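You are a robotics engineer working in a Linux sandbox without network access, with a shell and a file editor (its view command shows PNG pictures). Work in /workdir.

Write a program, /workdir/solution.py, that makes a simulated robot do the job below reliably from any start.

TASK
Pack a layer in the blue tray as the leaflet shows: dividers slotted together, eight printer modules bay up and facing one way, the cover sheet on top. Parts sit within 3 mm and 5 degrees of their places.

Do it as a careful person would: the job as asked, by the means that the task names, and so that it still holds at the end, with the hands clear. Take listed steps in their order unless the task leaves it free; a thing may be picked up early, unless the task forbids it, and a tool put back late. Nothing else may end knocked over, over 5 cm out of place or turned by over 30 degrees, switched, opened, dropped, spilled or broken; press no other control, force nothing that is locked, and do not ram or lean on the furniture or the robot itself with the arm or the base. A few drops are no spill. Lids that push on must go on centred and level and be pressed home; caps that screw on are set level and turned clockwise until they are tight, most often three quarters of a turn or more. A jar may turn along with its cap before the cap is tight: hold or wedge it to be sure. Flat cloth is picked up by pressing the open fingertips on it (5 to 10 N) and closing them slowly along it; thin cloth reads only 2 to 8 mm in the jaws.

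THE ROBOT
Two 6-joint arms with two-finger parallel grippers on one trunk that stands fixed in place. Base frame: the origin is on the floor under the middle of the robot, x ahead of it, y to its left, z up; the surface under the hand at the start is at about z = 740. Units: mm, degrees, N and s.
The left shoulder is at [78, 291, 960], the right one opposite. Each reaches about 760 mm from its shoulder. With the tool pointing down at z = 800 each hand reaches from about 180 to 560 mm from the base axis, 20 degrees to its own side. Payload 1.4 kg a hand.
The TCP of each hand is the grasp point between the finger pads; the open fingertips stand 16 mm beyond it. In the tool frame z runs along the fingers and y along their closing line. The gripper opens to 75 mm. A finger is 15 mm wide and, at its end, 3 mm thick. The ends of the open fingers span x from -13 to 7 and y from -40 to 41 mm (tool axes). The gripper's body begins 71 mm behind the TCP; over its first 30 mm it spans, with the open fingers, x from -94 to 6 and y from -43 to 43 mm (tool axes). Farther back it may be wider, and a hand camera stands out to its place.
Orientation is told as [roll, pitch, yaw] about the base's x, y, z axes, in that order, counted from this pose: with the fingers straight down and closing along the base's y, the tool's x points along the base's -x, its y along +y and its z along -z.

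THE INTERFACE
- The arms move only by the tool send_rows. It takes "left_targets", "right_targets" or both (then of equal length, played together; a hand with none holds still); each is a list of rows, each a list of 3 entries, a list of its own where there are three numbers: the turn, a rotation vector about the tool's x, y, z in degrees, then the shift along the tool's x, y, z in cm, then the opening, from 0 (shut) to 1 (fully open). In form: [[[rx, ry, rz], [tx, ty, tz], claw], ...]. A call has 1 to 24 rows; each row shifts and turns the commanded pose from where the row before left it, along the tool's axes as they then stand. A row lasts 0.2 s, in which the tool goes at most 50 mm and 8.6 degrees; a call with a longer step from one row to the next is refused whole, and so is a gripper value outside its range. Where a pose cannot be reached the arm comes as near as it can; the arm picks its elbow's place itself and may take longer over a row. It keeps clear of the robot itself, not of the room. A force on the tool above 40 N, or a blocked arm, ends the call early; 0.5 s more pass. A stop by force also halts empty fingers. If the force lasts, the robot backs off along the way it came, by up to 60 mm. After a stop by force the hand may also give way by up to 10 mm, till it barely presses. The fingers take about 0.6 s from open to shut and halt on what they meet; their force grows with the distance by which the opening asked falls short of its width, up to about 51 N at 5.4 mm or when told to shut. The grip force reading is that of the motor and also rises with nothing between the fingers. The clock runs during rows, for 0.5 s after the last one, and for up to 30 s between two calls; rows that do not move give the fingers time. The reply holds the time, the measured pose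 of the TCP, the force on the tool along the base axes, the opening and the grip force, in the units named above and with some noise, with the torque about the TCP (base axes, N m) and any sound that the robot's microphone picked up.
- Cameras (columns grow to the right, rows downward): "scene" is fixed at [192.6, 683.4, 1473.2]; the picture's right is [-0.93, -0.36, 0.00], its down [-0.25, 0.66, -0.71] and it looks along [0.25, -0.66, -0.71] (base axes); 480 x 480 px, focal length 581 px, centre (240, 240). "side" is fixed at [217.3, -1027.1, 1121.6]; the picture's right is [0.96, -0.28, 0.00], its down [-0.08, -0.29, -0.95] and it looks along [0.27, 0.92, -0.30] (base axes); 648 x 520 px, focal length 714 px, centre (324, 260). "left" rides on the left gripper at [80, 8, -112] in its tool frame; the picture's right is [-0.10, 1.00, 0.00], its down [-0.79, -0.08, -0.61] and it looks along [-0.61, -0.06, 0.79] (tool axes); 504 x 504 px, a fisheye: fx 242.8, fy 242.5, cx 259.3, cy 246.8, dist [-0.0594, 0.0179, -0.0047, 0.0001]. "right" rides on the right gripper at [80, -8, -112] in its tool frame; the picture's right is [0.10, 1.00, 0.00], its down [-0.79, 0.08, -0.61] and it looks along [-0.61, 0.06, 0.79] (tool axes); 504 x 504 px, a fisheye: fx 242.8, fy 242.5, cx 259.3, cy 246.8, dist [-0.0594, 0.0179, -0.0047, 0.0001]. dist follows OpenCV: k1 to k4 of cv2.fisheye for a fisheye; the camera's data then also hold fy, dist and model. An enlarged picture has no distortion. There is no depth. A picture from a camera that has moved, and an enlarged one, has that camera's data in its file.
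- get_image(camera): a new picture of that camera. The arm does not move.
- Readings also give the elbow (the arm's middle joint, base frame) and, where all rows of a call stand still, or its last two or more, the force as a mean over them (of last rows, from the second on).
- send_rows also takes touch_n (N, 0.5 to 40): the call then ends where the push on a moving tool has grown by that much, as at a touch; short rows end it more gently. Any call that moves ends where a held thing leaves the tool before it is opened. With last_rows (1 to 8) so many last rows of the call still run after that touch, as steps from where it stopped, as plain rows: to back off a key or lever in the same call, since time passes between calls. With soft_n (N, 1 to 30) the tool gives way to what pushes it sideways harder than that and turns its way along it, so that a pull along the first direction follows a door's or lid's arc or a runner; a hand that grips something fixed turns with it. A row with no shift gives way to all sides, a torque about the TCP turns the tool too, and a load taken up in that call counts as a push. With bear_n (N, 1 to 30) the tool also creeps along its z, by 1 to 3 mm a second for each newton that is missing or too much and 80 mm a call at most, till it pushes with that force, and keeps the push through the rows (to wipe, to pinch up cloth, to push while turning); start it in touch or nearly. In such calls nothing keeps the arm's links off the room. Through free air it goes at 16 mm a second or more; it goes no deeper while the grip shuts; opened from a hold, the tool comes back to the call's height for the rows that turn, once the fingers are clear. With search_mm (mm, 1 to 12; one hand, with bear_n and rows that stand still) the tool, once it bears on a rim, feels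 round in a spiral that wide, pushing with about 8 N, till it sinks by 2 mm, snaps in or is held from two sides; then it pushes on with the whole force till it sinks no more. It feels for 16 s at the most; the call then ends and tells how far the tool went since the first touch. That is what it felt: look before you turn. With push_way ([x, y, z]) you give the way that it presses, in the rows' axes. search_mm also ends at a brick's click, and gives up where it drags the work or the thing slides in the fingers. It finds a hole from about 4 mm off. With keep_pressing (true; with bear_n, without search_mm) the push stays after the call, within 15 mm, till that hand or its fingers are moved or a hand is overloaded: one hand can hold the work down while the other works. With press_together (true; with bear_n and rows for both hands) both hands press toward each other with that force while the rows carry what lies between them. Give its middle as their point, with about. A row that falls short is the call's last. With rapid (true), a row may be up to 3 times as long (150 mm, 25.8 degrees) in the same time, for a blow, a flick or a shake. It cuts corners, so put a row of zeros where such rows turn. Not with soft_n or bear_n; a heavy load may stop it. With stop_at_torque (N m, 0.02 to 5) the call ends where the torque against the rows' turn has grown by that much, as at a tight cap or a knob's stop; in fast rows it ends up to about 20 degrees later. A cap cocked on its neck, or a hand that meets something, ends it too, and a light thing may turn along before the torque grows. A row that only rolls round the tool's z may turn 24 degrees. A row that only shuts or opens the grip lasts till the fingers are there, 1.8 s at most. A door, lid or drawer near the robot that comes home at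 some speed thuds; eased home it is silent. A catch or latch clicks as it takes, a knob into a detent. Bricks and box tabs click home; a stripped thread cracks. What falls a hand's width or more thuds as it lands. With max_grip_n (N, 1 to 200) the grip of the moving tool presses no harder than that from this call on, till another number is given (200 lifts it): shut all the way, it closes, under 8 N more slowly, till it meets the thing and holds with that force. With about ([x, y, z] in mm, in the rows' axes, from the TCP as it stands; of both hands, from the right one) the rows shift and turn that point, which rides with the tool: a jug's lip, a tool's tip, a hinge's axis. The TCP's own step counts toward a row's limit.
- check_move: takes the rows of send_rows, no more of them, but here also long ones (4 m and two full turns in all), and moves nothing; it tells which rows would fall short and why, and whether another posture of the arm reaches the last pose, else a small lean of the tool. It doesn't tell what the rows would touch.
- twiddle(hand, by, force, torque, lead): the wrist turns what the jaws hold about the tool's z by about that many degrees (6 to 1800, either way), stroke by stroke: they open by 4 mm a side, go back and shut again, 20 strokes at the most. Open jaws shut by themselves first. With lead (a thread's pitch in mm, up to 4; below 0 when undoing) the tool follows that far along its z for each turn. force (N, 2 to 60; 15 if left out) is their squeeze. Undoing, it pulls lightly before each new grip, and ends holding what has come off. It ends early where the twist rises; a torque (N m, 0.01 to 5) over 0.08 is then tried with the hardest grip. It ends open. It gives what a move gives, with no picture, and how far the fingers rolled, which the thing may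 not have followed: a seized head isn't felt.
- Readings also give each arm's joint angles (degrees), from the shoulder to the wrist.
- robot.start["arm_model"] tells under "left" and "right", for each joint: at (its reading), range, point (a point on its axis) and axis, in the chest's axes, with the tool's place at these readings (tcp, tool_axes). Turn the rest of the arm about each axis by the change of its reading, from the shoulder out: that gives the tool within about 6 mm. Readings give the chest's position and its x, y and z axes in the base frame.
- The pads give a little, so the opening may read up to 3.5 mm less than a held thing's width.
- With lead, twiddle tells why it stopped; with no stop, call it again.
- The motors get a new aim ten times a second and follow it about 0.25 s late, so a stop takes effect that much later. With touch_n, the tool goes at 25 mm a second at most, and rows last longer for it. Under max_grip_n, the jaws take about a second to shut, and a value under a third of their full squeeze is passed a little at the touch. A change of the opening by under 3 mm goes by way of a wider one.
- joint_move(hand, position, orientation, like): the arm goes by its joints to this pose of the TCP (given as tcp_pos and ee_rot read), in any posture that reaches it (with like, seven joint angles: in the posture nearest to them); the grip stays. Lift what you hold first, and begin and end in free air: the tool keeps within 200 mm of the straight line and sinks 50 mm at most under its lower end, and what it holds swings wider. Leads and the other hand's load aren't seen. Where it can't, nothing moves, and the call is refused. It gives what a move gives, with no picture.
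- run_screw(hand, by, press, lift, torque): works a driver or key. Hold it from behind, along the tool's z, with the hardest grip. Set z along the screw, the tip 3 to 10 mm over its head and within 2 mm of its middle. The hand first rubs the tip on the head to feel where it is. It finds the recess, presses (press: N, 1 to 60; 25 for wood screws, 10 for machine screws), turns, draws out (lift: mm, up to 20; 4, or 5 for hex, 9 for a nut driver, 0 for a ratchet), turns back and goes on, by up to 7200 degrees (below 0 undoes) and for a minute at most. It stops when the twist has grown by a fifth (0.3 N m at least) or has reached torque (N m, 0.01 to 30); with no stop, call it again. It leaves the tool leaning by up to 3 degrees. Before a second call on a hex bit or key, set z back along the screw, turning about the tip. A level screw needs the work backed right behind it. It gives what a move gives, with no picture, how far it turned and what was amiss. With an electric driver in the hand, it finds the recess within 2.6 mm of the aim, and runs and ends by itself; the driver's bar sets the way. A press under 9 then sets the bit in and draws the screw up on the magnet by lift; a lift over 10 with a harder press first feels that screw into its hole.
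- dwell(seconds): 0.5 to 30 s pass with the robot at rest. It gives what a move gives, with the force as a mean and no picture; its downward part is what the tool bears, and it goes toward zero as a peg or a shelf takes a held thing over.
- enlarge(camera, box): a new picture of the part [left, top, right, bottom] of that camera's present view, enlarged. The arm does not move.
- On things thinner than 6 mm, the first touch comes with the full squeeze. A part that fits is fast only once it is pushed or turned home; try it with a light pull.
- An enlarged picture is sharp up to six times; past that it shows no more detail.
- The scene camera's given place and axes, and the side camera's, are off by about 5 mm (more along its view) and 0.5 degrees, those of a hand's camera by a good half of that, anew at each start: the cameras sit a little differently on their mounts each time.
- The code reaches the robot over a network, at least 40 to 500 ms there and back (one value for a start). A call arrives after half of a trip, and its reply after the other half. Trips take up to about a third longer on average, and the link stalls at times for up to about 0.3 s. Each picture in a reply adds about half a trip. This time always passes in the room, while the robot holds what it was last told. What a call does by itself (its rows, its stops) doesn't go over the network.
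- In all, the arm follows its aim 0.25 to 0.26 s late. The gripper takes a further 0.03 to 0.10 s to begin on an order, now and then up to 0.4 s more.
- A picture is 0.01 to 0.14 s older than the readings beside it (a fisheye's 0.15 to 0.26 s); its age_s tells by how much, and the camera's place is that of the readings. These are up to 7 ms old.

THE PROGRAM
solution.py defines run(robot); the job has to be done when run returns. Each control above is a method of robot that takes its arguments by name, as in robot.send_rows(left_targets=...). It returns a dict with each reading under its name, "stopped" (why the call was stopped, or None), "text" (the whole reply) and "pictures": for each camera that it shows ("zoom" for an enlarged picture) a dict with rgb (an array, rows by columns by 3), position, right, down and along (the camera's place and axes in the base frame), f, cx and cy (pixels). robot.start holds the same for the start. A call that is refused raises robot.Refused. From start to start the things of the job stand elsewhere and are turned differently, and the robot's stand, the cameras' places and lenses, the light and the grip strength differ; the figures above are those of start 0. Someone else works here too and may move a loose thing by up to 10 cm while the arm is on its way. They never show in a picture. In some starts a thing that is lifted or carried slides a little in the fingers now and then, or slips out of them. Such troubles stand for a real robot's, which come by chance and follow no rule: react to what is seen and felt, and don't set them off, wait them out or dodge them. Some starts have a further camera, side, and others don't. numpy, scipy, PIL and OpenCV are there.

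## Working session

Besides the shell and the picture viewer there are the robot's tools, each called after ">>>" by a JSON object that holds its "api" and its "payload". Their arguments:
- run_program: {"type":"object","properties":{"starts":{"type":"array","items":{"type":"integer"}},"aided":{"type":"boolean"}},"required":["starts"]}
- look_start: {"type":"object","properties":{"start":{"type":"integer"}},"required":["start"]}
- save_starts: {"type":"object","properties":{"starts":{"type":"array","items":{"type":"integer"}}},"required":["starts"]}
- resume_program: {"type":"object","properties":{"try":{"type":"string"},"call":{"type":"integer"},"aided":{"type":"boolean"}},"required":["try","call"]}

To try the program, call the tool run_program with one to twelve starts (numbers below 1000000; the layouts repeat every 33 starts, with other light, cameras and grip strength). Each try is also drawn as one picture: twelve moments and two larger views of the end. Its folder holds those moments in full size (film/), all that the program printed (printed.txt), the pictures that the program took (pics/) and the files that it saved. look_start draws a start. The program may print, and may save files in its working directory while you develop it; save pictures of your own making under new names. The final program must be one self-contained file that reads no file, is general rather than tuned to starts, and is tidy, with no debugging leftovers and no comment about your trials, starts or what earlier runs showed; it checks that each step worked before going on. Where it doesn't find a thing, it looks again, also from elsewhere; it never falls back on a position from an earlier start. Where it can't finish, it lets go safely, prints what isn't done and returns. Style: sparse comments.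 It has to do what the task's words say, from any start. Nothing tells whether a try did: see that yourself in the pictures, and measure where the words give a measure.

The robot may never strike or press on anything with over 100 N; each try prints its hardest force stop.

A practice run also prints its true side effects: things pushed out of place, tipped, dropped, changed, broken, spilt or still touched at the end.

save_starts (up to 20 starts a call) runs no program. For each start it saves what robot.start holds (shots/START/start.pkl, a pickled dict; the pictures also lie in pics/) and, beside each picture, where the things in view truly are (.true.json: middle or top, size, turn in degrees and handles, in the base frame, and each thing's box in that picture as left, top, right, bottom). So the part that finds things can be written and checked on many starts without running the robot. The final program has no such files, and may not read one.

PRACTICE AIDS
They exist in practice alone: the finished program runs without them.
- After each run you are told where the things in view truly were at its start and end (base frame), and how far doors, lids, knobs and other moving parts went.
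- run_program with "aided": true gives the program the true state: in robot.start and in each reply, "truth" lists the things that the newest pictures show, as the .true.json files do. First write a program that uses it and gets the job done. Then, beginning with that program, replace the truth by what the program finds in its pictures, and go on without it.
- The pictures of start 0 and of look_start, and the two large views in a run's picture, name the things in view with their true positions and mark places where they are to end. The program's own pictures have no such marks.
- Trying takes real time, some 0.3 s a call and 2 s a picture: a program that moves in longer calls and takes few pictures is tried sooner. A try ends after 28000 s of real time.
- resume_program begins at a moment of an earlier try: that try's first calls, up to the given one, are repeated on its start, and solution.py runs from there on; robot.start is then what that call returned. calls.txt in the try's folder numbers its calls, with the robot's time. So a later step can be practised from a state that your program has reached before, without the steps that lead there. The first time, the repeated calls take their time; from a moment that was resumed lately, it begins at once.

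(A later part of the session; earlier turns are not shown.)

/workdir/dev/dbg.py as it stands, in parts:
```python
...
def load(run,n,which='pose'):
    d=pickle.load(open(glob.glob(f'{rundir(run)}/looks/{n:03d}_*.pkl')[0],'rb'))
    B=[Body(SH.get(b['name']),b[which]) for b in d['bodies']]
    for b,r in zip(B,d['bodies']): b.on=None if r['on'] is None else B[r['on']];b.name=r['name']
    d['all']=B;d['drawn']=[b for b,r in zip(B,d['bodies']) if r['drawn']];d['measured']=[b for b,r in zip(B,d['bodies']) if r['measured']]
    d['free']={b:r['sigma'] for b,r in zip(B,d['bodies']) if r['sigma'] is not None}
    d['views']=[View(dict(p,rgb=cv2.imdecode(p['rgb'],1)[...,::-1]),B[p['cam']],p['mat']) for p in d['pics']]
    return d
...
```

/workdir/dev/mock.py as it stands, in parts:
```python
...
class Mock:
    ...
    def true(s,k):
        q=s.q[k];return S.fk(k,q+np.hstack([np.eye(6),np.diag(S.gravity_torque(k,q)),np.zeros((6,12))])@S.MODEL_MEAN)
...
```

```bash
cd /workdir; cat dev/arm.py dev/find.py
```

```text
from shapes import *  # dev

MOUNTS = {"right": frame([80.1, -7.85, -111.0], turn([-30.58, -27.72, 81.08])),
          "left": frame([80.07, 7.82, -110.46], turn([-28.46, -31.36, 91.75]))}
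OPENING = 75.0
CLEAR = TABLE + 55
HULL = np.vstack([box((-7, 6), (-41, 41), (16,)), box((-50, 6), (-52, 52), (-32,)), box((-96, 8), (-50, 50), (-66, -170)),
                  box((72, 100), (-22, 22), (-134, -106))])
# Per joint, in degrees: its dead band, its least sure step, and the scatter of a step.
FRICTION = np.array([0.33, 0.92, 0.5, 0.7, 0.62, 0.47])
LEAST_STEP = np.array([0.05, 0.1, 0.3, 0.3, 0.05, 0.05])
SCATTER = np.array([0.06, 0.14, 0.18, 0.18, 0.07, 0.07])
# Arm model: joint offsets, sag per N m, backlash, and a twist of the tool.
MODEL_MEAN = np.r_[np.zeros(6), 0, 0.05, 0.05, 0.35, 0, 0, 0.12, 0, 0, 0.04, 0.12, 0.05, np.zeros(6)]
MODEL_SIGMA = np.r_[1, 1.5, 1.5, 1.5, 1.5, 1.5, 1e-3, 0.04, 0.04, 0.3, 0.4, 1e-3, 0.04, 1e-3, 1e-3, 0.04, 0.05, 0.03,
                    0.7, 0.7, 0.7, 0.3, 0.3, 0.3]


class Trouble(Exception):
    """A step did not work."""


def gravity_torque(side, q):
    shoulder, elbow, joint4, wrist, T = chain(side, q)
    masses = np.array([1.47, 0.98, 0.47, 0.4, 0.65])
    centres = np.array([(shoulder + elbow) / 2, (elbow + joint4) / 2, wrist, wrist, apply(T, [-38, 0, -90])])
    axes = jacobian(side, q)[3:].T
    torque = np.zeros(6)
    for j, point in enumerate((shoulder, elbow, joint4, wrist)):
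        lever = masses[j:] @ (centres[j:] - point)
        torque[j + 1] = 9.81e-3 * (lever[0] * axes[j + 1, 1] - lever[1] * axes[j + 1, 0])
    return torque


class Arm:
    """One arm, driven in joint space with its friction and its calibration allowed for."""

    def __init__(self, robot, side):
        self.robot, self.side = robot, side
        self.model, self.drift = MODEL_MEAN.copy(), np.eye(4)
        self.play, self.bias, self.friction = np.zeros(6), np.zeros(6), FRICTION.copy()
        self.q = read_joints(side, robot.start)
        self.aim, self.claw, self.synced = self.q.copy(), 1.0, False
        self.hand = Body(PALM, np.eye(4))
        self.camera = Body(None, MOUNTS[side], self.hand)
        self.fingers = [Body(FINGERS[s], np.eye(4), self.hand) for s in (-1, 1)]
        self.lens = View(robot.start["pictures"][side], self.camera)
        self.held = None
        self.take(robot.start)

    @property
    def pose(self):
        return self.hand.pose

    def take(self, reply):
        q = read_joints(self.side, reply)
        self.play = np.clip(self.play + (q - self.q) / 0.13, -1, 1)
        self.q, self.width = q, float(reply[self.side + "_width"])
        self.reply = reply  # dev
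        for s, finger in zip((-1, 1), self.fingers):
            finger.pose = frame([0, s * self.width / 2, 0])
        self.correct(self.drift)

    def correct(self, drift):
        """Sets the local correction between the arm's model and where the camera finds the hand."""
        self.drift = drift
        self.hand.pose = drift @ self.tool(self.q, self.play)

    def slack(self, q, play):
        """The true joint angles less the read ones are this matrix times the model."""
        torque = gravity_torque(self.side, q)
        flank = np.clip(play - torque / 0.08, -1, 1)
        return np.hstack([np.eye(6), np.diag(torque), -np.diag(flank), np.zeros((6, 6))])

    def tool(self, q, play):
        return fk(self.side, q + self.slack(q, play) @ self.model) @ twist(self.model[18:])

    def joints(self, T, room=0.0):
        """The joint readings at which the tool is at T; None where it is out of reach."""
        true = ik(self.side, inv(self.drift) @ T @ inv(twist(self.model[18:])))
        if true is None:
            return None
        play = np.clip(self.play + (true - self.q - self.slack(self.q, self.play) @ self.model) / 0.3, -1, 1)
        q = true - self.slack(true, play) @ self.model
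        return q if margin(q) > room else None

    def lowest(self, T):
        points = HULL if self.held is None else np.vstack([HULL, apply(self.held.pose, self.held.shape.bounds)])
        return float((points @ T[2, :3]).min() + T[2, 3])

    def sync(self):
        """Makes the commanded pose known, by commanding the present one."""
        T = fk(self.side, self.q)
        angles = Rotation.from_matrix(T[:3, :3] @ DOWN).as_euler("xyz", degrees=True)
        self.aim = self.q.copy()
        self.take(self.robot.joint_move(hand=self.side, position=T[:3, 3].tolist(), orientation=angles.tolist()))
        self.synced = True

    def send(self, aims):
        """Plays joint aims as rows; raises Trouble if the arm is stopped."""
        rows, last = [], self.aim
        for q in aims:
            for parts in range(1, 40):
                frames = [fk(self.side, last + (q - last) * i / parts) for i in range(parts + 1)]
                steps = [untwist(inv(a) @ b) for a, b in zip(frames, frames[1:])]
                if all(np.linalg.norm(s[:3]) < 49 and np.linalg.norm(s[3:]) < 8.5 for s in steps):
                    break
            rows += [[s[3:].tolist(), (s[:3] / 10).tolist(), self.claw] for s in steps]
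            last = q
        self.aim = last.copy()
        for i in range(0, len(rows), 24):
            reply = self.robot.send_rows(**{self.side + "_targets": rows[i:i + 24]})
            self.take(reply)
            if np.abs(self.q - self.aim).max() > 3 and i + 24 >= len(rows):  # dev
                note("FAR", self.q - self.aim, reply["text"])  # dev
            if reply["stopped"]:
                note("STOPPED", reply["text"])  # dev
                self.aim, self.synced = self.q + self.bias, False
                raise Trouble(f"the {self.side} arm was stopped: {reply['stopped']}")

    def follow(self, path, free=True):
        """Leads each joint along the path by its friction; at rest the aims sit amid the dead bands."""
        aims, last, way = [], self.q, np.zeros(6)
        for q in path:
            step = q - last
            way = np.where(np.abs(step) > 0.04, np.sign(step), way)
            if not aims and np.abs(step).max() < 3:
                aims.append(last + self.bias + 0.8 * self.friction * way)
            aims.append(q + self.bias + self.friction * way)
            last = q
        before, start = path[-2] if len(path) > 1 else self.q, self.q
        self.send(aims + [aims[-1], last + self.bias])
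        self.play = np.where(np.abs(last - before) > 0.3, way, self.play)
        self.correct(self.drift)
        trace(self.side, len(path), free, start, last, self.q, way, self.bias, self.friction)  # dev
        if free:
            short = np.clip(last - self.q, -0.5, 0.5) * np.abs(way)
            self.bias += 0.3 * short
            self.friction = np.clip(self.friction + 0.12 * short * way, 0.6 * FRICTION, 1.5 * FRICTION)

    def line(self, *goals, step=12.0, free=True):
        """Moves the tool along straight lines."""
        path, last = [], self.pose
        for T in goals:
            d = untwist(inv(last) @ T)
            n = math.ceil(max(np.linalg.norm(d[:3]) / step, np.linalg.norm(d[3:]) / min(7, step / 2), 1e-6))
            path += [self.joints(between(last, T, (i + 1) / n)) for i in range(n)]
            last = T
        if any(q is None for q in path):
            raise Trouble(f"a place is out of the {self.side} arm's reach")
        self.follow(path, free)

    def miss(self, T, spot, tolerance):
        """What is missing to the tool pose T at a spot in the tool frame, in tolerances."""
        return untwist(inv(self.pose @ spot) @ T @ spot) / tolerance

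    def nudge(self, T, spot, tolerance, free=True):
        """A small move toward T, by those joints whose stick and slip matters least."""
        miss = self.miss(T, spot, tolerance)
        axes = np.kron(np.eye(2), self.pose[:3, :3].T) @ jacobian(self.side, self.q)
        J = adjoint(inv(spot)) @ axes / np.array(tolerance)[:, None]
        best = (np.inf, None)
        for used in itertools.product((False, True), repeat=6):
            used = np.array(used)
            A, step = J[:, used], np.zeros(6)
            step[used] = np.linalg.solve(A.T @ A + 0.02 * np.eye(used.sum()), A.T @ miss)
            step = np.where(used, np.sign(step) * np.maximum(np.abs(step), LEAST_STEP), 0)
            cost = ((miss - J @ step) ** 2).sum() + ((A * SCATTER[used]) ** 2).sum()
            if used.any() and cost < best[0]:
                best = cost, step
        play = np.where(best[1] == 0, self.play, np.sign(best[1]))
        self.follow([self.q + best[1] + (self.slack(self.q, self.play) - self.slack(self.q, play)) @ self.model], free)
        note("      nudge", best[1], "miss", miss, "->", self.miss(T, spot, tolerance))  # dev

    def trim(self, T, spot, tolerance, tries=6, free=True):
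        for _ in range(tries):
            miss = self.miss(T, spot, tolerance)
            if np.abs(miss).max() < 1:
                return
            if np.linalg.norm((miss * tolerance)[:3]) > 8:
                self.line(T, free=free)
            else:
                self.nudge(T, spot, tolerance, free)

    def travel(self, T):
        """Rises clear of the table, then moves evenly in joint space to the tool pose T."""
        rise = CLEAR - self.lowest(self.pose)
        while rise > 3 and self.joints(lifted(self.pose, rise), 1) is None:
            rise -= 5
        if rise > 3:
            self.line(lifted(self.pose, rise), free=False)
        if not self.synced:
            self.sync()
        if np.linalg.norm(T[:3, 3] - self.pose[:3, 3]) > 120:
            self.correct(np.eye(4))
        goal = self.joints(T)
        if goal is None:
            raise Trouble(f"a place is out of the {self.side} arm's reach")
        floor = min(self.lowest(self.pose), self.lowest(T), CLEAR + 20) - 3
        n, arch = math.ceil(max(np.abs(goal - self.q).max() / 7, 1e-6)), 0
        while True:
            path = [self.q + (goal - self.q) * s - [0, arch * math.sin(math.pi * s), 0, 0, 0, 0]
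                    for s in np.linspace(0, 1, n + 1)]
            poses = [self.drift @ self.tool(q, self.play) for q in path]
            steps = [untwist(inv(a) @ b) for a, b in zip(poses, poses[1:])]
            if any(np.linalg.norm(s[:3]) > 40 or np.linalg.norm(s[3:]) > 7.5 for s in steps):
                n += 1
            elif min(map(self.lowest, poses)) < floor and arch < 30:
                arch += 2
            else:
                return self.follow(path[1:])

    def jaws(self, width):
        self.claw = float(np.clip(width / OPENING, 0, 1))
        self.send([self.aim])

    def picture(self, points=None, pad=6.0):
        """The hand camera's whole view, or its enlarged part that holds the points (base frame)."""
        if points is None:
            self.lens = View(self.robot.get_image(camera=self.side)["pictures"][self.side], self.camera)
            return self.lens
        uv = self.lens.pixels(points)
        low, high = np.clip(uv.min(0) - pad, 0, 503), np.clip(uv.max(0) + pad, 0, 503)
        half = np.clip((high - low).max() / 2, 42, 170)
        middle = np.clip((low + high) / 2, half, 504 - half)
        part = np.r_[middle - half, middle + half].round().astype(int).tolist()
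        return View(self.robot.enlarge(camera=self.side, box=part)["pictures"]["zoom"], self.camera, self.lens.mat)


def calibrate(sightings, arms, tray):
    """Fits the arm models and the tray's place to sightings (arm, joints, play, tray in the tool frame, spread)."""
    slots = {arm.side: slice(6 + 24 * i, 30 + 24 * i) for i, arm in enumerate(arms)}
    weight = 1 / np.r_[100, 100, 1e-3, 1e-3, 1e-3, 30, np.tile(MODEL_SIGMA, len(arms))] ** 2
    for step in range(8):
        H = np.diag(weight)
        g = weight * np.concatenate([np.zeros(6)] + [MODEL_MEAN - arm.model for arm in arms])
        misses = []
        for arm, q, play, seen, spread in sightings:
            T, slack = arm.tool(q, play), arm.slack(q, play)
            to_tray = adjoint(inv(seen))
            J = np.zeros((6, len(weight)))
            J[:, :6] = np.eye(6)
            moves = np.kron(np.eye(2), T[:3, :3].T) @ jacobian(arm.side, q + slack @ arm.model) @ slack
            J[:, slots[arm.side]] = -to_tray @ (moves + np.eye(6, 24, 18))
            e = untwist(inv(tray.pose) @ T @ seen)
            W = np.linalg.inv(spread + to_tray @ np.diag([0.4] * 3 + [0.03] * 3) @ to_tray.T)
            misses.append(math.sqrt(e @ W @ e / 6))
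            W /= 1 + (misses[-1] / 2) ** 2 * (step > 1)
            H += J.T @ W @ J
            g += J.T @ W @ e
        delta = np.linalg.solve(H, g)
        tray.pose = tray.pose @ twist(delta[:6])
        for arm in arms:
            arm.model += delta[slots[arm.side]]
    return np.array(misses)
from arm import *  # dev


def overhead(view, riders, centre, reach, z, cell):
    """Colour classes on a level grid at height z, and the base position of the grid's first cell."""
    steps = np.arange(-reach, reach + 1e-6, cell)
    X = np.stack(np.broadcast_arrays(centre[0] + steps[None], centre[1] + steps[:, None], z), -1)
    uv = view.pixels(X)
    hidden = np.zeros(view.rgb.shape[:2], np.uint8)
    for body in riders:
        for part in body.shape.parts:
            spots = np.concatenate([(part[:, None] * s + part[None] * (1 - s)).reshape(-1, 3) for s in (0.25, 0.5)])
            spots = np.clip(view.pixels(apply(body.world, spots)), -3000, 3000)
            cv2.fillConvexPoly(hidden, cv2.convexHull(spots.astype(np.int32)), 1)
    valid = view.inside(uv) & (view.sample(uv, cv2.dilate(hidden, np.ones((7, 7), np.uint8))) == 0)
    rgb = view.sample(uv, view.rgb) * (MAT / view.mat) + 1
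    r, g, b = cv2.GaussianBlur(rgb, (0, 0), 0.6).transpose(2, 0, 1)
    blue = ramp(b / g, 1.18, 1.26) * ramp(b / r, 1.35, 1.5) * ramp(b, 40, 70)
    tan = ramp(r / b, 1.1, 1.35) * ramp(r, 45, 75) * ramp(b / g, 0.35, 0.5)
    mat = ramp(g / r, 1.25, 1.5) * ramp(g, 30, 55) * (1 - blue)
    dark = (1 - mat) * (1 - blue) * (1 - tan) * ramp(-g, -150, -95)
    size = 2 * round(6 / cell) + 1
    ridge = cv2.morphologyEx(rgb.min(2).astype(np.float32), cv2.MORPH_TOPHAT, np.ones((size, size), np.uint8))
    white = ramp(ridge, 15, 80) * (1 - tan)
    maps = dict(blue=blue, tan=tan, mat=mat, dark=dark, white=white)
    return {k: (m * valid).astype(np.float32) for k, m in maps.items()}, X[0, 0]


def band(x, y, near, far):
    return [(-x, x, y + near, y + far), (-x, x, -y - far, -y - near), (x + near, x + far, -y, y), (-x - far, -x - near, -y, y)]


# How things look from above: height of the origin under the top, grid cell, step and period of yaw,
# and (colour, weight, rectangles) terms.
PATTERNS = {
    TRAY: (22, 3.0, 3, 180, [("blue", 1, [(-165, 165, -71, 71)]), ("mat", -1, [(-165, 165, -71, 71)]),
                             ("blue", -0.7, band(165, 71, 3, 30)), ("mat", 0.3, band(165, 71, 3, 30))]),
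    COVER: (1.5, 3.0, 3, 180, [("tan", 1.2, [(-170, 170, -76, 76)]), ("tan", -0.8, band(170, 76, 3, 22)),
                               ("tan", -0.4, [(-33, -15, -9, 9), (15, 33, -9, 9)])]),
    LONG: (11, 2.0, 1.5, 180, [("tan", 1.2, [(-162, 162, -2.5, 2.5)]), ("tan", -1, band(162, 3, 3, 22))]),
    SHORT: (11, 2.0, 3, 180, [("tan", 1.2, [(-68, 68, -2.5, 2.5)]), ("tan", -0.7, band(68, 3, 3, 22)),
                              ("tan", -0.6, [(-90, -74, -3, 3), (74, 90, -3, 3)])]),
    MODULE: (13, 1.5, 7.5, 360, [("white", 0.8, [(-27, 27, 19, 23.5)]), ("white", -0.5, [(-27, 27, -24, 8)]),
                                 ("dark", 0.6, [(-31, 31, -28, 10)]), ("dark", -0.3, band(35, 29, 2, 12))]),
}


def locate(view, riders, shape, top, centre, reach, count=1, apart=40.0):
    """The likeliest level poses of a shape near a place, as (merit, pose), for a given height of its top."""
    drop, cell, step, period, terms = PATTERNS[shape]
    half = math.ceil(max(math.hypot(max(-r[0], r[1]), max(-r[2], r[3])) for _, _, rects in terms for r in rects) / cell)
    maps, corner = overhead(view, riders, centre, cell * (half + round(reach / cell)), top, cell)
    gy, gx = np.mgrid[-half:half + 1, -half:half + 1] * cell
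    best = angle = None
    for yaw in np.arange(0, period, step):
        c, s = math.cos(math.radians(yaw)), math.sin(math.radians(yaw))
        x, y = c * gx + s * gy, c * gy - s * gx
        kernels = {}
        for colour, weight, rects in terms:
            mask = sum((x >= r[0]) & (x <= r[1]) & (y >= r[2]) & (y <= r[3]) for r in rects)
            kernels[colour] = kernels.get(colour, 0) + weight * mask / mask.sum()
        merit = sum(cv2.matchTemplate(maps[k], v.astype(np.float32), cv2.TM_CCORR) for k, v in kernels.items())
        if best is None:
            best, angle = merit, np.zeros_like(merit)
        angle[merit > best] = yaw
        best = np.maximum(best, merit)
    found = []
    for _ in range(count):
        j, i = np.unravel_index(best.argmax(), best.shape)
        found.append((float(best[j, i]), frame(corner + [(i + half) * cell, (j + half) * cell, -drop], rz(angle[j, i]))))
        cv2.circle(best, (int(i), int(j)), round(apart / cell), -1.0, -1)
    return found
```

```bash
cd /workdir; cat dev/eyes.py dev/strips.py dev/log.py dev/x2.py
```

```text
from find import *  # dev

HAND_SIGMA = (1.5, 1.5, 2.0, 0.4, 0.4, 0.3)
WATCHER_SIGMA = (6, 6, 6, 1.5, 1.5, 1.5)
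WIDE, NEAR, FINE = (20, 14, 9, 5, 3, 1.8, 1.2), (8, 5, 3, 1.8, 1.2), (3, 1.8, 1.2, 1.2)


def flat(shift, yaw):
    """The sigma of a thing that may only slide on the table."""
    return shift, shift, 0, 0, 0, yaw


class Scene:
    """The arms, and what is known of the things on the table."""

    def __init__(self, robot):
        self.robot = robot
        self.left, self.right = self.arms = Arm(robot, "left"), Arm(robot, "right")
        self.things = []
        self.tray = None

    def other(self, arm):
        return self.left if arm is self.right else self.right

    def study(self, views, free, radii=NEAR, tag=""):
        """Fits the free bodies (body: sigma) to the views; these may be hands, whose local correction then follows."""
        parts = [b for arm in self.arms for b in [arm.hand] + arm.fingers]
        measured = [b for b in free if b not in parts]
        bodies = self.things + parts + [b for b in measured if b not in self.things]
        before = {b: b.pose.copy() for b in free}  # dev
        fit(views, bodies, measured, {b: np.array(sigma, float) for b, sigma in free.items()}, radii)
        for arm in self.arms:
            arm.correct(arm.pose @ inv(arm.tool(arm.q, arm.play)))
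        n = keep(tag, views, bodies, before, {b: np.array(s, float) for b, s in free.items()}, measured, radii, q=[a.q for a in self.arms], width=[a.width for a in self.arms])  # dev
        note(f"look {n} {tag}", *[f"\n      {NAMES[id(b.shape)]} {b.shares}/{b.seen} moved {untwist(inv(before[b]) @ b.pose)} sd {b.spread}" for b in free])  # dev

    def search(self, arm, view, shape, top, centre, reach, count=1):
        riders = [arm.hand] + arm.fingers + ([arm.held] if arm.held else [])
        return locate(view, riders, shape, top, centre, reach, count)

    def park(self, arm):
        sign = 1 if arm is self.left else -1
        T = pointing([270, 430 * sign, 970], 20 * sign)
        if np.linalg.norm(arm.pose[:3, 3] - T[:3, 3]) > 30:
            arm.travel(T)

    def vantage(self, arm, target, distance, elevation, azimuth=None, apart=0.0):
        """Brings the camera to look at a point, as nearly from the given side as the arm allows."""
        if azimuth is None:
            away = root(arm.side) - target
            azimuth = math.degrees(math.atan2(away[1], away[0]))
        options = itertools.product((0, -30, 40, 80, 130, 200), (0, -10, 10, -20, 20, -30), (0, -15, 15, -30, 30, -50, 50))
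        for dd, de, da in sorted(options, key=lambda o: (o[0] / 4) ** 2 + o[1] ** 2 + (o[2] / 2) ** 2):
            eye = target + rz(azimuth + da) @ ry(-elevation - de) @ [distance + dd, 0, 0]
            T = pointing(eye, azimuth + da + 180, 78 - elevation - de) @ frame(-arm.camera.pose[:3, 3])
            room = np.linalg.norm(apply(T, HULL)[:, None] - apply(self.other(arm).pose, HULL), axis=2).min()
            if eye[0] > 170 and arm.lowest(T) > CLEAR and room > apart and margin(ik(arm.side, T)) > 7:
                return arm.travel(T)
        raise Trouble(f"the {arm.side} arm finds no place to look from")

    def sight_fingers(self, arm):
        """Finds where the camera sits relative to the fingers."""
        arm.picture()
        view = arm.picture(apply(arm.pose, box((-6, 6), (-44, 44), (-15, 16))))
        fit([view], arm.fingers, arm.fingers, {arm.camera: np.array([3, 3, 3, 0.3, 0.3, 0.3])}, (6, 4, 2.5, 1.5, 0.8, 0.6))
        note("fingers", arm.side, untwist(inv(MOUNTS[arm.side]) @ arm.camera.pose), [f.shares for f in arm.fingers])  # dev

    def viewpoints(self, arm, count):
        """Widely different tool poses from which the arm sees the tray."""
        rng, options = np.random.default_rng(1), []
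        x, y = self.tray.pose[:2, 3]
        corners = apply(self.tray.pose, box((-165, 0, 165), (-71, 71), (22,)))
        for _ in range(4000):
            place = [rng.uniform(250, x), y + rng.uniform(-200, 420), rng.uniform(850, 950)]
            T = pointing(place, rng.uniform(-130, 130), rng.uniform(-5, 35), rng.uniform(-25, 25))
            q = ik(arm.side, T)
            if margin(q) > 10 and abs(q[0]) < 62:
                X = apply(inv(T @ arm.camera.pose), corners)
                uv = arm.lens.project(X)
                clear = arm.lens.inside(uv, 25) & (uv[:, 1] < 240) & (np.linalg.norm(X, axis=1) < 530)
                if clear.sum() >= 5:
                    options.append(q)
        chosen, scale = [arm.q], np.array([1.5, 1, 1, 1, 1, 0.35])
        while options and len(chosen) <= count:
            gaps = [min(np.linalg.norm((q - c) * scale) for c in chosen) for q in options]
            chosen.append(options.pop(int(np.argmax(gaps))))
        tour = [chosen.pop(0)]
        while chosen:
            tour.append(chosen.pop(int(np.argmin([np.abs(q - tour[-1]).max() for q in chosen]))))
        return [fk(arm.side, q) for q in tour[1:]]

    def sight_tray(self, arm, centre, reach):
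        """The empty tray as the arm sees it from where it stands; None if unseen."""
        view = arm.picture()
        merit, T = self.search(arm, view, TRAY, TABLE + 22, centre, reach)[0]
        tray = Body(TRAY, T @ frame(R=rz(180 * (T[0, 1] < 0))))
        self.study([view], {tray: (20, 20, 15, 4, 4, 5)}, WIDE, "tray")
        return tray if merit > 0.5 and tray.score > 0.5 and tray.seen > 100 else None

    def calibrate_arms(self):
        """Finds the tray, and fits both arms' models to its looks from many postures."""
        sightings = []
        for arm in self.arms:
            arm.sync()
        for arm, first in ((self.right, pointing([370, -190, 960], 0, 25)), (self.left, pointing([380, 120, 960], -40, 20))):
            self.park(self.other(arm))
            arm.travel(first)
            self.sight_fingers(arm)
            for shift in ((0, 0), (60, 70), (0, -90), (-40, 90)):
                if self.tray is None:
                    arm.travel(frame([*shift, 0]) @ first)
                    self.tray = self.sight_tray(arm, (500, -180), 270)
            if self.tray is None:
                raise Trouble("the tray was not found")
            self.tray.pose = level(self.tray.pose, TABLE)
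            for T in self.viewpoints(arm, 7):
                arm.travel(T)
                tray = self.sight_tray(arm, self.tray.pose[:2, 3], 130)
                if tray:
                    sightings.append((arm, arm.q, arm.play, inv(arm.pose) @ tray.pose, tray.cov))
                    misses = calibrate(sightings, self.arms, self.tray)
                    arm.correct(np.eye(4))
            note("calibrated", arm.side, misses, "\n", arm.model, self.tray.pose[:3, 3], yaw_of(self.tray.pose))  # dev
        self.things.append(self.tray)
        self.park(self.left)
from eyes import *  # dev

RACK_TOP, RIM, SEAT = TABLE + 27, 22.0, 13.0
STRIP_IN_HAND = (3, 0.4, 2, 1, 1.5, 0.3)


def pinch(tip, yaw=0.0, tilt=0.0, lean=0.0):
    """The tool frame that puts the fingertips at a point."""
    return pointing(tip, yaw, tilt, lean) @ frame([0, 0, -16])


def comfort(arm, T, rise):
    """How far the joints stay from their limits at T and above it; below zero out of reach."""
    postures = [arm.joints(lifted(T, dz)) for dz in (0, rise)]
    if any(q is None for q in postures):
        return -1.0
    return min(map(margin, postures))


class Dividers(Scene):
    """Slots the dividers into the tray."""

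    def find_dividers(self):
        arm = self.right
        near = self.tray.pose[:3, 3] - [170, 0, 0]
        for azimuth in (180, 150, 210):
            self.vantage(arm, near, 300, 80, azimuth)
            view = arm.picture()
            merit, T = self.search(arm, view, LONG, RACK_TOP, near + [45, 0, 0], 130)[0]
            T = T @ frame(R=rz(180 * (T[0, 1] < 0)))
            rack = Body(RACK, T @ frame([0, -45, TABLE - T[2, 3]]))
            strips = [Body(SHORT if i else LONG, frame([0, 45 - 30 * i, 16]), rack) for i in range(4)]
            self.things += [rack] + strips
            self.study([view], {rack: flat(10, 3), **{s: flat(1, 0.3) for s in strips}}, (12,) + NEAR, "rack")
            note("merit", merit, versus(strips[0], "long"))  # dev
            if min(s.shares[1] for s in strips) > 0.5:
                for s in strips:
                    s.put_on(None)
                return strips
            del self.things[-5:]
        raise Trouble("the dividers were not found")

    def plan_divider(self, strip, seat):
        arm, options = self.right, []
        spots = (0, -41, 41, -62, 62) if strip.shape is LONG else (-20,)
        for x, tilt, flip, turned in itertools.product(spots, range(-20, 45, 5), (0, 180), (0, 180)):
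            grip = frame(R=rz(flip)) @ pinch([x, 0, 1], 0, tilt)
            place = seat @ frame(R=rz(turned))
            room = min(comfort(arm, strip.world @ grip, 60), comfort(arm, self.tray.pose @ place @ grip, 45))
            if room > 3:
                options.append((min(room, 25) - 0.25 * abs(tilt - 5) - 0.08 * abs(x + 20), x, tilt, flip, turned))
        if not options:
            raise Trouble("a divider is out of reach")
        _, x, tilt, flip, turned = max(options)
        note("divider plan", max(options))  # dev
        strip.pose = strip.pose @ frame(R=rz(flip))
        return pinch([x, 0, 1], 0, tilt), seat @ frame(R=rz((turned + flip) % 360))

    def pick_divider(self, strip, grip):
        arm, tip = self.right, frame([0, 0, 16])
        arm.jaws(OPENING)
        arm.travel(lifted(strip.world @ grip, 60))
        self.study([arm.picture()], {strip: flat(5, 1.5), arm.hand: HAND_SIGMA}, NEAR, "strip")
        arm.jaws(22)
        arm.line(lifted(strip.world @ grip, 18))
        self.study([arm.picture()], {strip: flat(2, 0.7), arm.hand: HAND_SIGMA}, FINE, "strip")
        arm.line(strip.world @ grip, step=6)
        arm.trim(strip.world @ grip, tip, (1.5, 0.8, 1.2, 1, 1, 0.5))
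        arm.jaws(0)
        note("gripped", arm.width, untwist(inv(strip.world @ grip) @ arm.pose))  # dev
        if not 1.0 < arm.width < 6:
            raise Trouble("a divider was missed")
        x, _, z, _, pitch, _ = untwist(inv(strip.world @ grip) @ arm.pose)
        strip.pose, strip.on, arm.held = inv(grip @ twist([x, 0, z, 0, pitch, 0])), arm.hand, strip
        arm.line(lifted(arm.pose, 16), step=6, free=False)

    def watch_divider(self, strip, both=False, radii=FINE, tag=""):
        arm = self.right
        views, free = [arm.picture()], {self.tray: flat(3, 1), arm.hand: HAND_SIGMA, strip: (0.1, 0.3, 0.1, 0.3, 0.1, 0.2)}
        if both:
            views.append(self.left.picture(np.vstack([self.tray.corners, strip.corners])))
            free.update({self.left.hand: WATCHER_SIGMA, strip: STRIP_IN_HAND})
        self.study(views, free, radii, tag)

    def steer(self, strip, place, spot, tolerance):
        """Looks and trims till the held divider is at a place in the tray's frame."""
        arm = self.right
        for attempt in range(5):
            goal = self.tray.pose @ place @ inv(strip.pose)
            miss = arm.miss(goal, strip.pose @ spot, tolerance)
            note("   steer", miss)  # dev
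            if attempt and np.abs(miss).max() < 1.3:
                return
            arm.trim(goal, strip.pose @ spot, tolerance)
            self.watch_divider(strip, tag="steer")

    def shift(self, strip, place, spot, tolerance):
        self.right.nudge(self.tray.pose @ place @ inv(strip.pose), strip.pose @ spot, tolerance, free=False)

    def enter_long(self, strip, seat):
        """Rocks the near end in between its ribs, slides it to the wall, and rocks the far end in."""
        near, far = frame([-162, 0, -11]), frame([162, 0, -11])
        above = RIM + 11 - SEAT + 2.5
        self.steer(strip, seat @ frame([1.1, 0, above]), near, (0.9, 0.45, 1.0, 2, 0.5, 0.3))
        self.shift(strip, seat @ frame([0.4, 0, above], ry(-2.6)), near, (1.0, 0.3, 1.5, 3, 1.5, 0.5))
        self.watch_divider(strip, True, tag="rocked")  # dev
        note("rocked", untwist(inv(self.tray.pose @ seat) @ strip.world))  # dev
        tilted = seat @ frame([-0.8, 0, above - 7.3], ry(-2.6))
        self.shift(strip, tilted, near, (0.7, 0.5, 0.7, 2, 0.4, 0.3))
        self.watch_divider(strip, True, NEAR, "tilted")
        note("tilted", untwist(inv(self.tray.pose @ seat) @ strip.world))  # dev
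        self.steer(strip, tilted, far, (0.6, 0.5, 1.2, 2, 0.5, 0.3))
        self.shift(strip, seat @ frame([-0.8, 0, above - 7.3]), far, (0.6, 0.3, 1.5, 3, 1.5, 0.5))
        self.watch_divider(strip, True, tag="level")  # dev
        note("level", untwist(inv(self.tray.pose @ seat) @ strip.world))  # dev

    def enter_short(self, strip, seat):
        foot = frame([0, 0, -11])
        self.steer(strip, seat @ frame([0, 0, 24]), foot, (0.7, 0.4, 1.0, 2, 0.8, 0.3))
        self.shift(strip, seat @ frame([0, 0, 17]), foot, (0.8, 0.3, 1.5, 2, 1.5, 0.3))
        self.watch_divider(strip, True, tag="level")  # dev
        note("level", untwist(inv(self.tray.pose @ seat) @ strip.world))  # dev

    def seat_divider(self, strip, seat):
        arm = self.right
        for attempt in range(3):
            arm.travel(self.tray.pose @ seat @ frame([0, 0, 34]) @ inv(strip.pose))
            if attempt == 0:
                self.vantage(self.left, (self.tray.pose @ seat)[:3, 3], 360, 33, 135, apart=110)
            self.study([arm.picture()], {self.tray: flat(6, 2), arm.hand: HAND_SIGMA, strip: (0.1, 0.3, 0.1, 0.3, 0.1, 0.2)}, NEAR, "over")
            self.study([self.left.picture()], {self.tray: flat(0, 0), self.left.hand: WATCHER_SIGMA}, (12,) + NEAR, "watcher")
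            self.watch_divider(strip, True, NEAR, "over")
            (self.enter_long if strip.shape is LONG else self.enter_short)(strip, seat)
            arm.line(self.tray.pose @ seat @ frame([0, 0, -1.5]) @ inv(strip.pose), step=4, free=False)
            self.watch_divider(strip, True, NEAR, "down")
            off = untwist(inv(self.tray.pose @ seat) @ strip.world)
            note("down", off, arm.reply["right_force"])  # dev
            print(NAMES[id(strip.shape)], attempt, off)  # dev
            ends = apply(inv(self.tray.pose @ seat) @ strip.world, strip.shape.bounds) - strip.shape.bounds
            if np.abs(ends).max() < 2.5:
                break
            arm.line(lifted(arm.pose, 26), step=6, free=False)
        arm.jaws(16)
        strip.put_on(self.tray)
        arm.held = None
        arm.line(lifted(arm.pose, 30), step=8, free=False)
        self.watch_divider(strip, True, NEAR, "left")
        note("left", untwist(inv(seat) @ strip.pose), in_tray("divider"))  # dev
        strip.pose = seat

    def place_dividers(self):
        strips = self.find_dividers()
        seats = [frame([0, 0, SEAT])] + [frame([x, 0, SEAT], rz(90)) for x in (0, -82, 82)]
        for strip, seat in zip(strips, seats):
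            grip, seat = self.plan_divider(strip, seat)
            self.pick_divider(strip, grip)
            self.seat_divider(strip, seat)
            self.park(self.left)
import pickle, os, time as _time
import numpy as np, cv2
np.set_printoptions(precision=2, suppress=True, linewidth=200)
_DEV = dict(n=0, robot=None, calls=0, clock=0, t0=_time.time(), truth=None)
def note(*a):
    with open('log.txt', 'a') as f:
        print('[%d %.0f]' % (_DEV['calls'], _DEV['clock']), *[round(x, 2) if isinstance(x, float) else x for x in a], file=f)
class Spy:
    def __init__(s, r): s._r = r; _DEV['start'] = r.start; s.start = r.start; s.Refused = r.Refused; _DEV['truth'] = r.start.get('truth')
    def __getattr__(s, k):
        f = getattr(s._r, k)
        def call(**a):
            _DEV['calls'] += 1
            r = f(**a); _DEV['clock'] = r.get('clock', _DEV['clock'])
            if r.get('truth'): _DEV['truth'] = r['truth']
            if 'sound' in r.get('text', '').lower() or 'thud' in r.get('text', '') : note('SOUND', [l for l in r['text'].splitlines() if 'sound' in l.lower() or 'thud' in l])
            return r
        return call
def keep(tag, views, bodies, before, free, measured, radii, **state):
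    os.makedirs('looks', exist_ok=True); _DEV['n'] += 1
    allb = []
    for b in list(bodies) + [v.camera for v in views] + list(free):
        for c in b.lineage():
            if c not in allb: allb.append(c)
    pics = [dict(v.pic, cam=allb.index(v.camera), mat=v.mat, rgb=cv2.imencode('.jpg', np.asarray(v.pic['rgb'])[..., ::-1], [1, 98, cv2.IMWRITE_JPEG_SAMPLING_FACTOR, cv2.IMWRITE_JPEG_SAMPLING_FACTOR_444])[1]) for v in views]
    B = [dict(name=NAMES.get(id(b.shape)), pose=b.pose, before=before.get(b, b.pose), on=allb.index(b.on) if b.on else None, sigma=free.get(b), measured=b in measured, drawn=b in bodies) for b in allb]
    pickle.dump(dict(tag=tag, pics=pics, bodies=B, radii=radii, truth=_DEV['truth'], call=_DEV['calls'], **state), open('looks/%03d_%s.pkl' % (_DEV['n'], tag), 'wb'))
    return _DEV['n']
def trace(*a):
    with open('moves.pkl', 'ab') as f: pickle.dump(a, f)
def truths(name): return [t for t in _DEV['truth'] or [] if name in t['name']]
def _T(t): return frame(t['centre'], rz(t['yaw']))
def versus(b, name):
    ts = truths(name)
    if not ts: return ''
    W = b.world; t = min(ts, key=lambda t: np.linalg.norm(W[:3, 3] - t['centre']))
    return 'vs truth %s yaw %.1f tilt %s' % (W[:3, 3] - t['centre'], (yaw_of(W) - t['yaw'] + 90) % 180 - 90, t['tilt'])
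def in_tray(name):
    tr = truths('layer tray')
    if not tr: return ''
    T = frame(np.subtract(tr[0]['centre'], [0, 0, 11]), rz(tr[0]['yaw'] % 180 - 180))
    return ' '.join('%s/%d/%d' % (apply(inv(T), t['centre']).round(0), wrap(t['yaw'] - yaw_of(T)), t['tilt']) for t in truths(name) if np.all(np.abs(apply(inv(T), t['centre'])[:2]) < (175, 80)))
from strips import *  # dev
def run(robot):
    robot=Spy(robot);S=Dividers(robot)
    S.calibrate_arms()
    note(versus(S.tray,'layer tray'))
    try: S.place_dividers()
    except Trouble as e: print('TROUBLE',e)
    print(in_tray('divider'))
```

View /workdir/start0/pics/000_scene.png

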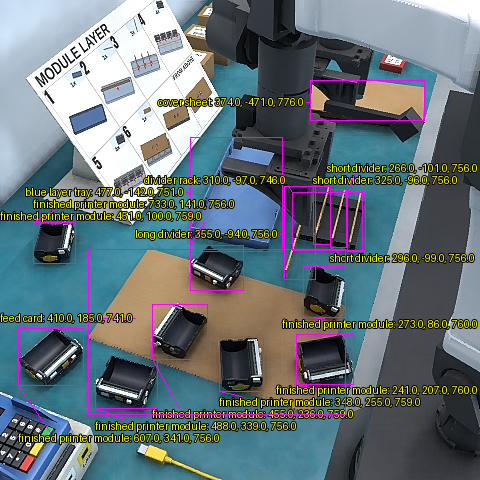

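```bash
cd /workdir; cat dev/mock.py dev/dbg.py dev/layouts.py dev/x3.py dev/mv.py; ls runs; ls runs/011_start5 runs/013_start3; python -c "
import json;d=json.load(open('shots/0/pics/000_scene.true.json'));print(type(d));
for t in (d if isinstance(d,list) else d.get('things',d)): print(t)
" 2>&1 | cut -c1-260 | head -40; ls shots/0 shots/0/pics
```

```text
"""Kinematic stand-in for the robot with ray-cast pictures; catches coding errors only."""
import sys,pickle,os;sys.path.insert(0,'/workdir/dev');sys.path.insert(0,'/workdir')
import numpy as np,cv2,importlib
import solution as S
from layouts import layout
COL=np.array([[61,120,133],[110,140,200],[45,45,48],[200,165,120],[230,230,230],[70,70,70]],np.float32)
class Refused(Exception):pass
class Mock:
    Refused=Refused
    def __init__(s,n):
        s.start=pickle.load(open(f'/workdir/shots/{n}/start.pkl','rb'));L=layout(n);s.B=[]
        s.q={k:S.read_joints(k,s.start) for k in('left','right')};s.w={'left':75.,'right':75.};s.t=0;s.held={}
        s.T={k:S.fk(k,q) for k,q in s.q.items()}
        for name,sh,dz in(('layer tray',S.TRAY,-11),('long div',S.LONG,0),('short div',S.SHORT,0),('printer module',S.MODULE,0),('cover sheet',S.COVER,.5)):
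            for t in L(name): s.B.append([sh,S.frame(np.add(t['centre'],[0,0,dz]),S.rz(t['yaw'])@S.rx(-t['tilt']))])
    def true(s,k):
        q=s.q[k];return S.fk(k,q+np.hstack([np.eye(6),np.diag(S.gravity_torque(k,q)),np.zeros((6,12))])@S.MODEL_MEAN)
    def reply(s):
        r=dict(stopped=None,text='',clock=s.t,pictures={})
        for k,q in s.q.items():
            T=S.fk(k,q);g=-1. if k=='left' else 1.
            r[k+'_tcp_pos']=T[:3,3];r[k+'_ee_rot']=S.Rotation.from_matrix(T[:3,:3]@S.DOWN).as_euler('xyz',degrees=True)
            r[k+'_joint angles']=[g*q[0],q[1],0,q[2],q[3],90-g*q[4],-g*q[5]];r[k+'_width']=s.w[k];r[k+'_force']=[0,0,0];r[k+'_grasp_force']=0
        return r
    def joint_move(s,hand,position,orientation):
        s.T[hand]=S.rpy_frame(position,orientation);return s.reply()
    def send_rows(s,**a):
        for k in('left','right'):
            for r,t,c in a.get(k+'_targets',[]):
                s.T[k]=s.T[k]@S.frame(np.array(t)*10,S.turn(r));aim=S.ik(k,s.T[k]);s.t+=.2
                if aim is None: print('mock: aim out of reach');continue
                s.q[k]=np.clip(s.q[k],aim-S.FRICTION,aim+S.FRICTION);H=s.true(k)
                if k in s.held:
                    b,G,w=s.held[k];b[1]=H@G
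                    if c*75>w: del s.held[k]
                if k not in s.held:
                    w0,s.w[k]=s.w[k],c*75
                    if c*75<w0:
                        ys=np.arange(-w0/2,w0/2,.25);P=S.apply(H,[(x,y,z) for y in ys for x in(-4,4) for z in(8,15)])
                        for b in s.B:
                            i=(b[0].distance(S.apply(S.inv(b[1]),P))<0).reshape(-1,4).any(1)
                            if i.any() and np.ptp(ys[i])+.25>c*75:
                                s.w[k]=np.ptp(ys[i])+.25;s.held[k]=(b,S.frame([0,-(ys[i].max()+ys[i].min())/2,0])@S.inv(H)@b[1],s.w[k]);break
        s.t+=.6;return s.reply()
    def render(s,k,pic):
        v=S.View(dict(pic,rgb=np.zeros((504,504,3))),None);g=np.stack(np.meshgrid(np.arange(504),np.arange(504)),-1).reshape(-1,2)
        C=S.inv(s.true(k)@S.MOUNTS[k]);P=[(sh,C@T) for sh,T in s.B]+[(S.FINGERS[i],C@s.true(j)@S.frame([0,i*s.w[j]/2,0])) for i in(-1,1) for j in s.q]
        m=S.cast_all(P,v.rays(g))[1];pic['rgb']=cv2.GaussianBlur(COL[m].reshape(504,504,3),(0,0),.8).astype(np.uint8);return pic
    def get_image(s,camera):
        r=s.reply();r['pictures'][camera]=s.render(camera,dict(s.start['pictures'][camera]));return r
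    def enlarge(s,camera,box):
        p=s.start['pictures'][camera];v=S.View(p,None);d=v.rays(np.array([[box[0],(box[1]+box[3])/2],[box[2],(box[1]+box[3])/2]]));x=d[:,:2]/d[:,2:]
        f=504/(x[1,0]-x[0,0]);r=s.reply();r['pictures']['zoom']=s.render(camera,dict(f=f,cx=-x[0,0]*f,cy=252-x[:,1].mean()*f));return r
if __name__=='__main__':
    d='/workdir/runs/mock_start'+sys.argv[1];os.system(f'rm -rf {d};mkdir -p {d}');os.chdir(d);m=Mock(int(sys.argv[1]));S.run(m);print('time',m.t)
import sys;sys.path.insert(0,'/workdir/dev');sys.path.insert(0,'/workdir')
import pickle,time,glob,json
from vis import *
from mont import mont
np.set_printoptions(precision=2,suppress=True,linewidth=170)
import shapes as _sh
SH={v:next(o for o in list(vars(_sh).values())+list(_sh.FINGERS.values()) if id(o)==k) for k,v in _sh.NAMES.items()}
def draw(view,bodies,scale=2,crop=None,gamma=0.8,only=None):
    im=cv2.resize((255*(view.rgb[...,::-1]/255)**gamma).astype(np.uint8),None,fx=scale,fy=scale,interpolation=cv2.INTER_CUBIC)
    placed=[(b.shape,inv(view.camera.world)@b.world) for b in bodies]
    for b,(s,T) in zip(bodies,placed):
        if only is not None and b not in only: continue
        p,uv,n,k,reach=outline(view,s,T,placed,2000)
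        if not len(p): continue
        sh,ok,w=match_edges(view,uv,n,k,np.maximum(1.2*view.f[0]/reach,2))
        good=ok&(np.abs(sh)<np.maximum(1,.6*view.f[0]/reach))
        for u,g in zip(uv,good):
            cv2.circle(im,tuple(((u+.5)*scale*16-8).round().astype(int)),16,(0,255,0) if g else (0,0,255),-1,cv2.LINE_AA,4)
    if crop is not None:
        c=[int(max(0,x)*scale) for x in crop];im=im[c[1]:c[3],c[0]:c[2]]
    return im
def rundir(run):
    if '_' in run and 'start' not in run: run='%03d_start%s'%(int(run.split('_')[0]),run.split('_')[1])
    return '/workdir/runs/'+run
def load(run,n,which='pose'):
    d=pickle.load(open(glob.glob(f'{rundir(run)}/looks/{n:03d}_*.pkl')[0],'rb'))
    B=[Body(SH.get(b['name']),b[which]) for b in d['bodies']]
    for b,r in zip(B,d['bodies']): b.on=None if r['on'] is None else B[r['on']];b.name=r['name']
    d['all']=B;d['drawn']=[b for b,r in zip(B,d['bodies']) if r['drawn']];d['measured']=[b for b,r in zip(B,d['bodies']) if r['measured']]
    d['free']={b:r['sigma'] for b,r in zip(B,d['bodies']) if r['sigma'] is not None}
    d['views']=[View(dict(p,rgb=cv2.imdecode(p['rgb'],1)[...,::-1]),B[p['cam']],p['mat']) for p in d['pics']]
    return d
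def refit(d,radii=None): fit(d['views'],d['drawn'],d['measured'],d['free'],radii or d['radii'])
def show(run,ns,cols=3,h=504,out='m.png',scale=2,crop=None,bare=False,which='pose',again=False,view=None,every=False):
    ims=[]
    for n in ns:
        d=load(run,n,'before' if again else which)
        if again: refit(d);print(n,[(b.name,b.shares) for b in d['measured']])
        for i,v in enumerate(d['views']):
            if view is not None and i!=view: continue
            im=draw(v,[] if bare else d['drawn'],scale,crop,only=None if every else d['measured'])
            cv2.putText(im,'%d %s'%(n,d['tag']),(8,34),0,1.1,(0,255,255),2);ims.append(im)
    mont(out,ims,cols,h)
if __name__=='__main__':
    a=[x for x in sys.argv[2:] if x.isdigit()];o=dict(x.split('=') for x in sys.argv[2:] if '=' in x)
    show(sys.argv[1],[int(x) for x in a],**{k:eval(v) for k,v in o.items()})
import json,glob
def layout(s):
    T={}
    for f in glob.glob(f'/workdir/shots/{s}/pics/*.true.json'):
        d=json.load(open(f))
        for t in (d if isinstance(d,list) else d.get('things',d)):
            T[(t['name'],tuple(t.get('centre',[0])))]=t
    return lambda n:[t for k,t in T.items() if n in k[0]]
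from strips import *  # dev
def run(robot):
    robot=Spy(robot);S=Dividers(robot);a=S.right
    for b in S.arms: b.sync()
    S.park(S.left);a.travel(pointing([370,-250,900],0,10));R=[]
    rng=np.random.default_rng(0)
    def probe(arm,q,kind):
        last=fk(arm.side,arm.aim);rows=[]
        for s in np.arange(1,7)/6:
            P=fk(arm.side,arm.aim+(q-arm.aim)*s);d=untwist(inv(last)@P);rows.append([d[3:].tolist(),(d[:3]/10).tolist(),1]);last=P
        try: R.append((kind,arm.side,arm.aim.copy(),q,S.other(arm).q,robot.check_move(**{arm.side+'_targets':rows})['text']))
        except robot.Refused as e: note(e)
    n=0
    while n<260:
        r,az=rng.uniform(110,330),rng.uniform(-80,100)
        T=pointing([60+r*math.cos(math.radians(az)),-300+r*math.sin(math.radians(az)),rng.choice([770,770,830,950])],az+rng.uniform(-110,110),rng.uniform(-20,45),rng.uniform(-15,15))
        q=ik('right',T)
        if margin(q)>3: probe(a,q,'own');n+=1
    n=0
    while n<60:
        q=np.array([rng.uniform(-30,40),rng.uniform(50,95),rng.uniform(15,35),rng.uniform(0,80),rng.uniform(-30,30),rng.uniform(-90,90)])
        if fk('right',q)[2,3]>760: probe(a,q,'far');n+=1
    a.travel(pointing([500,-150,850],90,5));n=0
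    while n<200:
        T=pointing([rng.uniform(250,560),rng.uniform(-150,150),rng.uniform(800,980)],rng.uniform(-120,20),rng.uniform(0,55),0)
        q=ik('left',T)
        if margin(q)>3: probe(S.left,q,'other');n+=1
    pickle.dump(R,open('probe.pkl','wb'))
import pickle,numpy as np,sys
sys.path.insert(0,'/workdir/dev')
from dbg import rundir
np.set_printoptions(precision=1,suppress=True,linewidth=200)
def moves(run):
    f=open(rundir(run)+'/moves.pkl','rb');R=[]
    try:
        while 1:R.append(pickle.load(f))
    except EOFError:pass
    return R
if __name__=='__main__':
  for run in sys.argv[1:]:
    n=0
    for i,r in enumerate(moves(run)):
        if np.abs(r[4]-r[5]).max()>2 and n<4:
            print(run,i,r[0],r[1],r[3],'goal',r[4],'err',r[5]-r[4]);n+=1
003_start0
004_start0
005_start0
006_start0
006_start1
006_start2
006_start5
007_start0
008_start0
008_start1
008_start5
009_start0
009_start1
009_start5
010_start0
010_start5
011_start0
011_start1
011_start12
011_start2
011_start5
011_start8
012_start0
012_start8
013_start3
mock_start0
runs/011_start5:
calls.txt
film
film.png
log.txt
looks
moves.pkl
pics
printed.txt
solution.py

runs/013_start3:
calls.txt
film
film.png
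moves.pkl
pics
printed.txt
probe.pkl
solution.py
<class 'dict'>
{'name': 'blue layer tray', 'centre': [477.0, -142.0, 751.0], 'size': [331.0, 143.0, 22.0], 'yaw': 96.0, 'tilt': 0, 'foot_top_z': [740.0, 762.0], 'box': [190, 137, 282, 251]}
{'name': 'long divider', 'centre': [355.0, -94.0, 756.0], 'size': [324.0, 3.0, 22.0], 'yaw': -85.0, 'tilt': 0, 'foot_top_z': [745.0, 767.0], 'box': [284, 186, 315, 279]}
{'name': 'short divider', 'centre': [325.0, -96.0, 756.0], 'size': [136.0, 3.0, 22.0], 'yaw': -85.0, 'tilt': 0, 'foot_top_z': [745.0, 767.0], 'box': [313, 186, 330, 244]}
{'name': 'short divider', 'centre': [296.0, -99.0, 756.0], 'size': [136.0, 3.0, 22.0], 'yaw': -85.0, 'tilt': 0, 'foot_top_z': [745.0, 767.0], 'box': [330, 189, 346, 247]}
{'name': 'short divider', 'centre': [266.0, -101.0, 756.0], 'size': [136.0, 3.0, 22.0], 'yaw': -85.0, 'tilt': 0, 'foot_top_z': [745.0, 767.0], 'box': [347, 192, 362, 251]}
{'name': 'finished printer module', 'centre': [241.0, 207.0, 760.0], 'size': [71.0, 60.0, 32.0], 'yaw': 35.0, 'tilt': 23, 'foot_top_z': [732.0, 788.0], 'box': [296, 334, 353, 384]}
{'name': 'finished printer module', 'centre': [273.0, 86.0, 760.0], 'size': [71.0, 60.0, 32.0], 'yaw': 97.0, 'tilt': 22, 'foot_top_z': [732.0, 787.0], 'box': [303, 266, 345, 317]}
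{'name': 'finished printer module', 'centre': [348.0, 255.0, 759.0], 'size': [71.0, 60.0, 32.0], 'yaw': 116.0, 'tilt': 0, 'foot_top_z': [743.0, 775.0], 'box': [219, 337, 263, 391]}
{'name': 'finished printer module', 'centre': [451.0, 100.0, 759.0], 'size': [71.0, 60.0, 32.0], 'yaw': -11.0, 'tilt': 0, 'foot_top_z': [743.0, 775.0], 'box': [190, 245, 243, 290]}
{'name': 'finished printer module', 'centre': [455.0, 236.0, 759.0], 'size': [71.0, 60.0, 32.0], 'yaw': -94.0, 'tilt': 0, 'foot_top_z': [743.0, 775.0], 'box': [152, 304, 207, 359]}
{'name': 'finished printer module', 'centre': [488.0, 339.0, 756.0], 'size': [71.0, 60.0, 32.0], 'yaw': 4.0, 'tilt': 0, 'foot_top_z': [740.0, 772.0], 'box': [95, 355, 157, 408]}
{'name': 'finished printer module', 'centre': [607.0, 341.0, 756.0], 'size': [71.0, 60.0, 32.0], 'yaw': 75.0, 'tilt': 0, 'foot_top_z': [740.0, 772.0], 'box': [18, 328, 83, 385]}
{'name': 'finished printer module', 'centre': [733.0, 141.0, 756.0], 'size': [71.0, 60.0, 32.0], 'yaw': 114.0, 'tilt': 0, 'foot_top_z': [740.0, 772.0], 'box': [33, 222, 75, 263]}
{'name': 'cover sheet', 'centre': [374.0, -471.0, 776.0], 'size': [340.0, 152.0, 3.0], 'yaw': 7.0, 'tilt': 0, 'foot_top_z': [775.0, 778.0], 'box': [310, 80, 424, 120]}
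{'name': 'divider rack', 'centre': [310.0, -97.0, 746.0], 'size': [120.0, 112.0, 13.0], 'yaw': -85.0, 'tilt': 0, 'foot_top_z': [740.0, 753.0], 'box': [292, 192, 365, 250]}
{'name': 'feed card', 'centre': [410.0, 185.0, 741.0], 'size': [200.0, 350.0, 3.0], 'yaw': -90.0, 'tilt': 0, 'foot_top_z': [740.0, 743.0], 'box': [88, 249, 345, 414]}
shots/0:
pics
start.pkl

shots/0/pics:
000_left.json
000_left.png
000_left.true.json
000_right.json
000_right.png
000_right.true.json
000_scene.json
000_scene.png
000_scene.true.json
000_side.json
000_side.png
000_side.true.json
```

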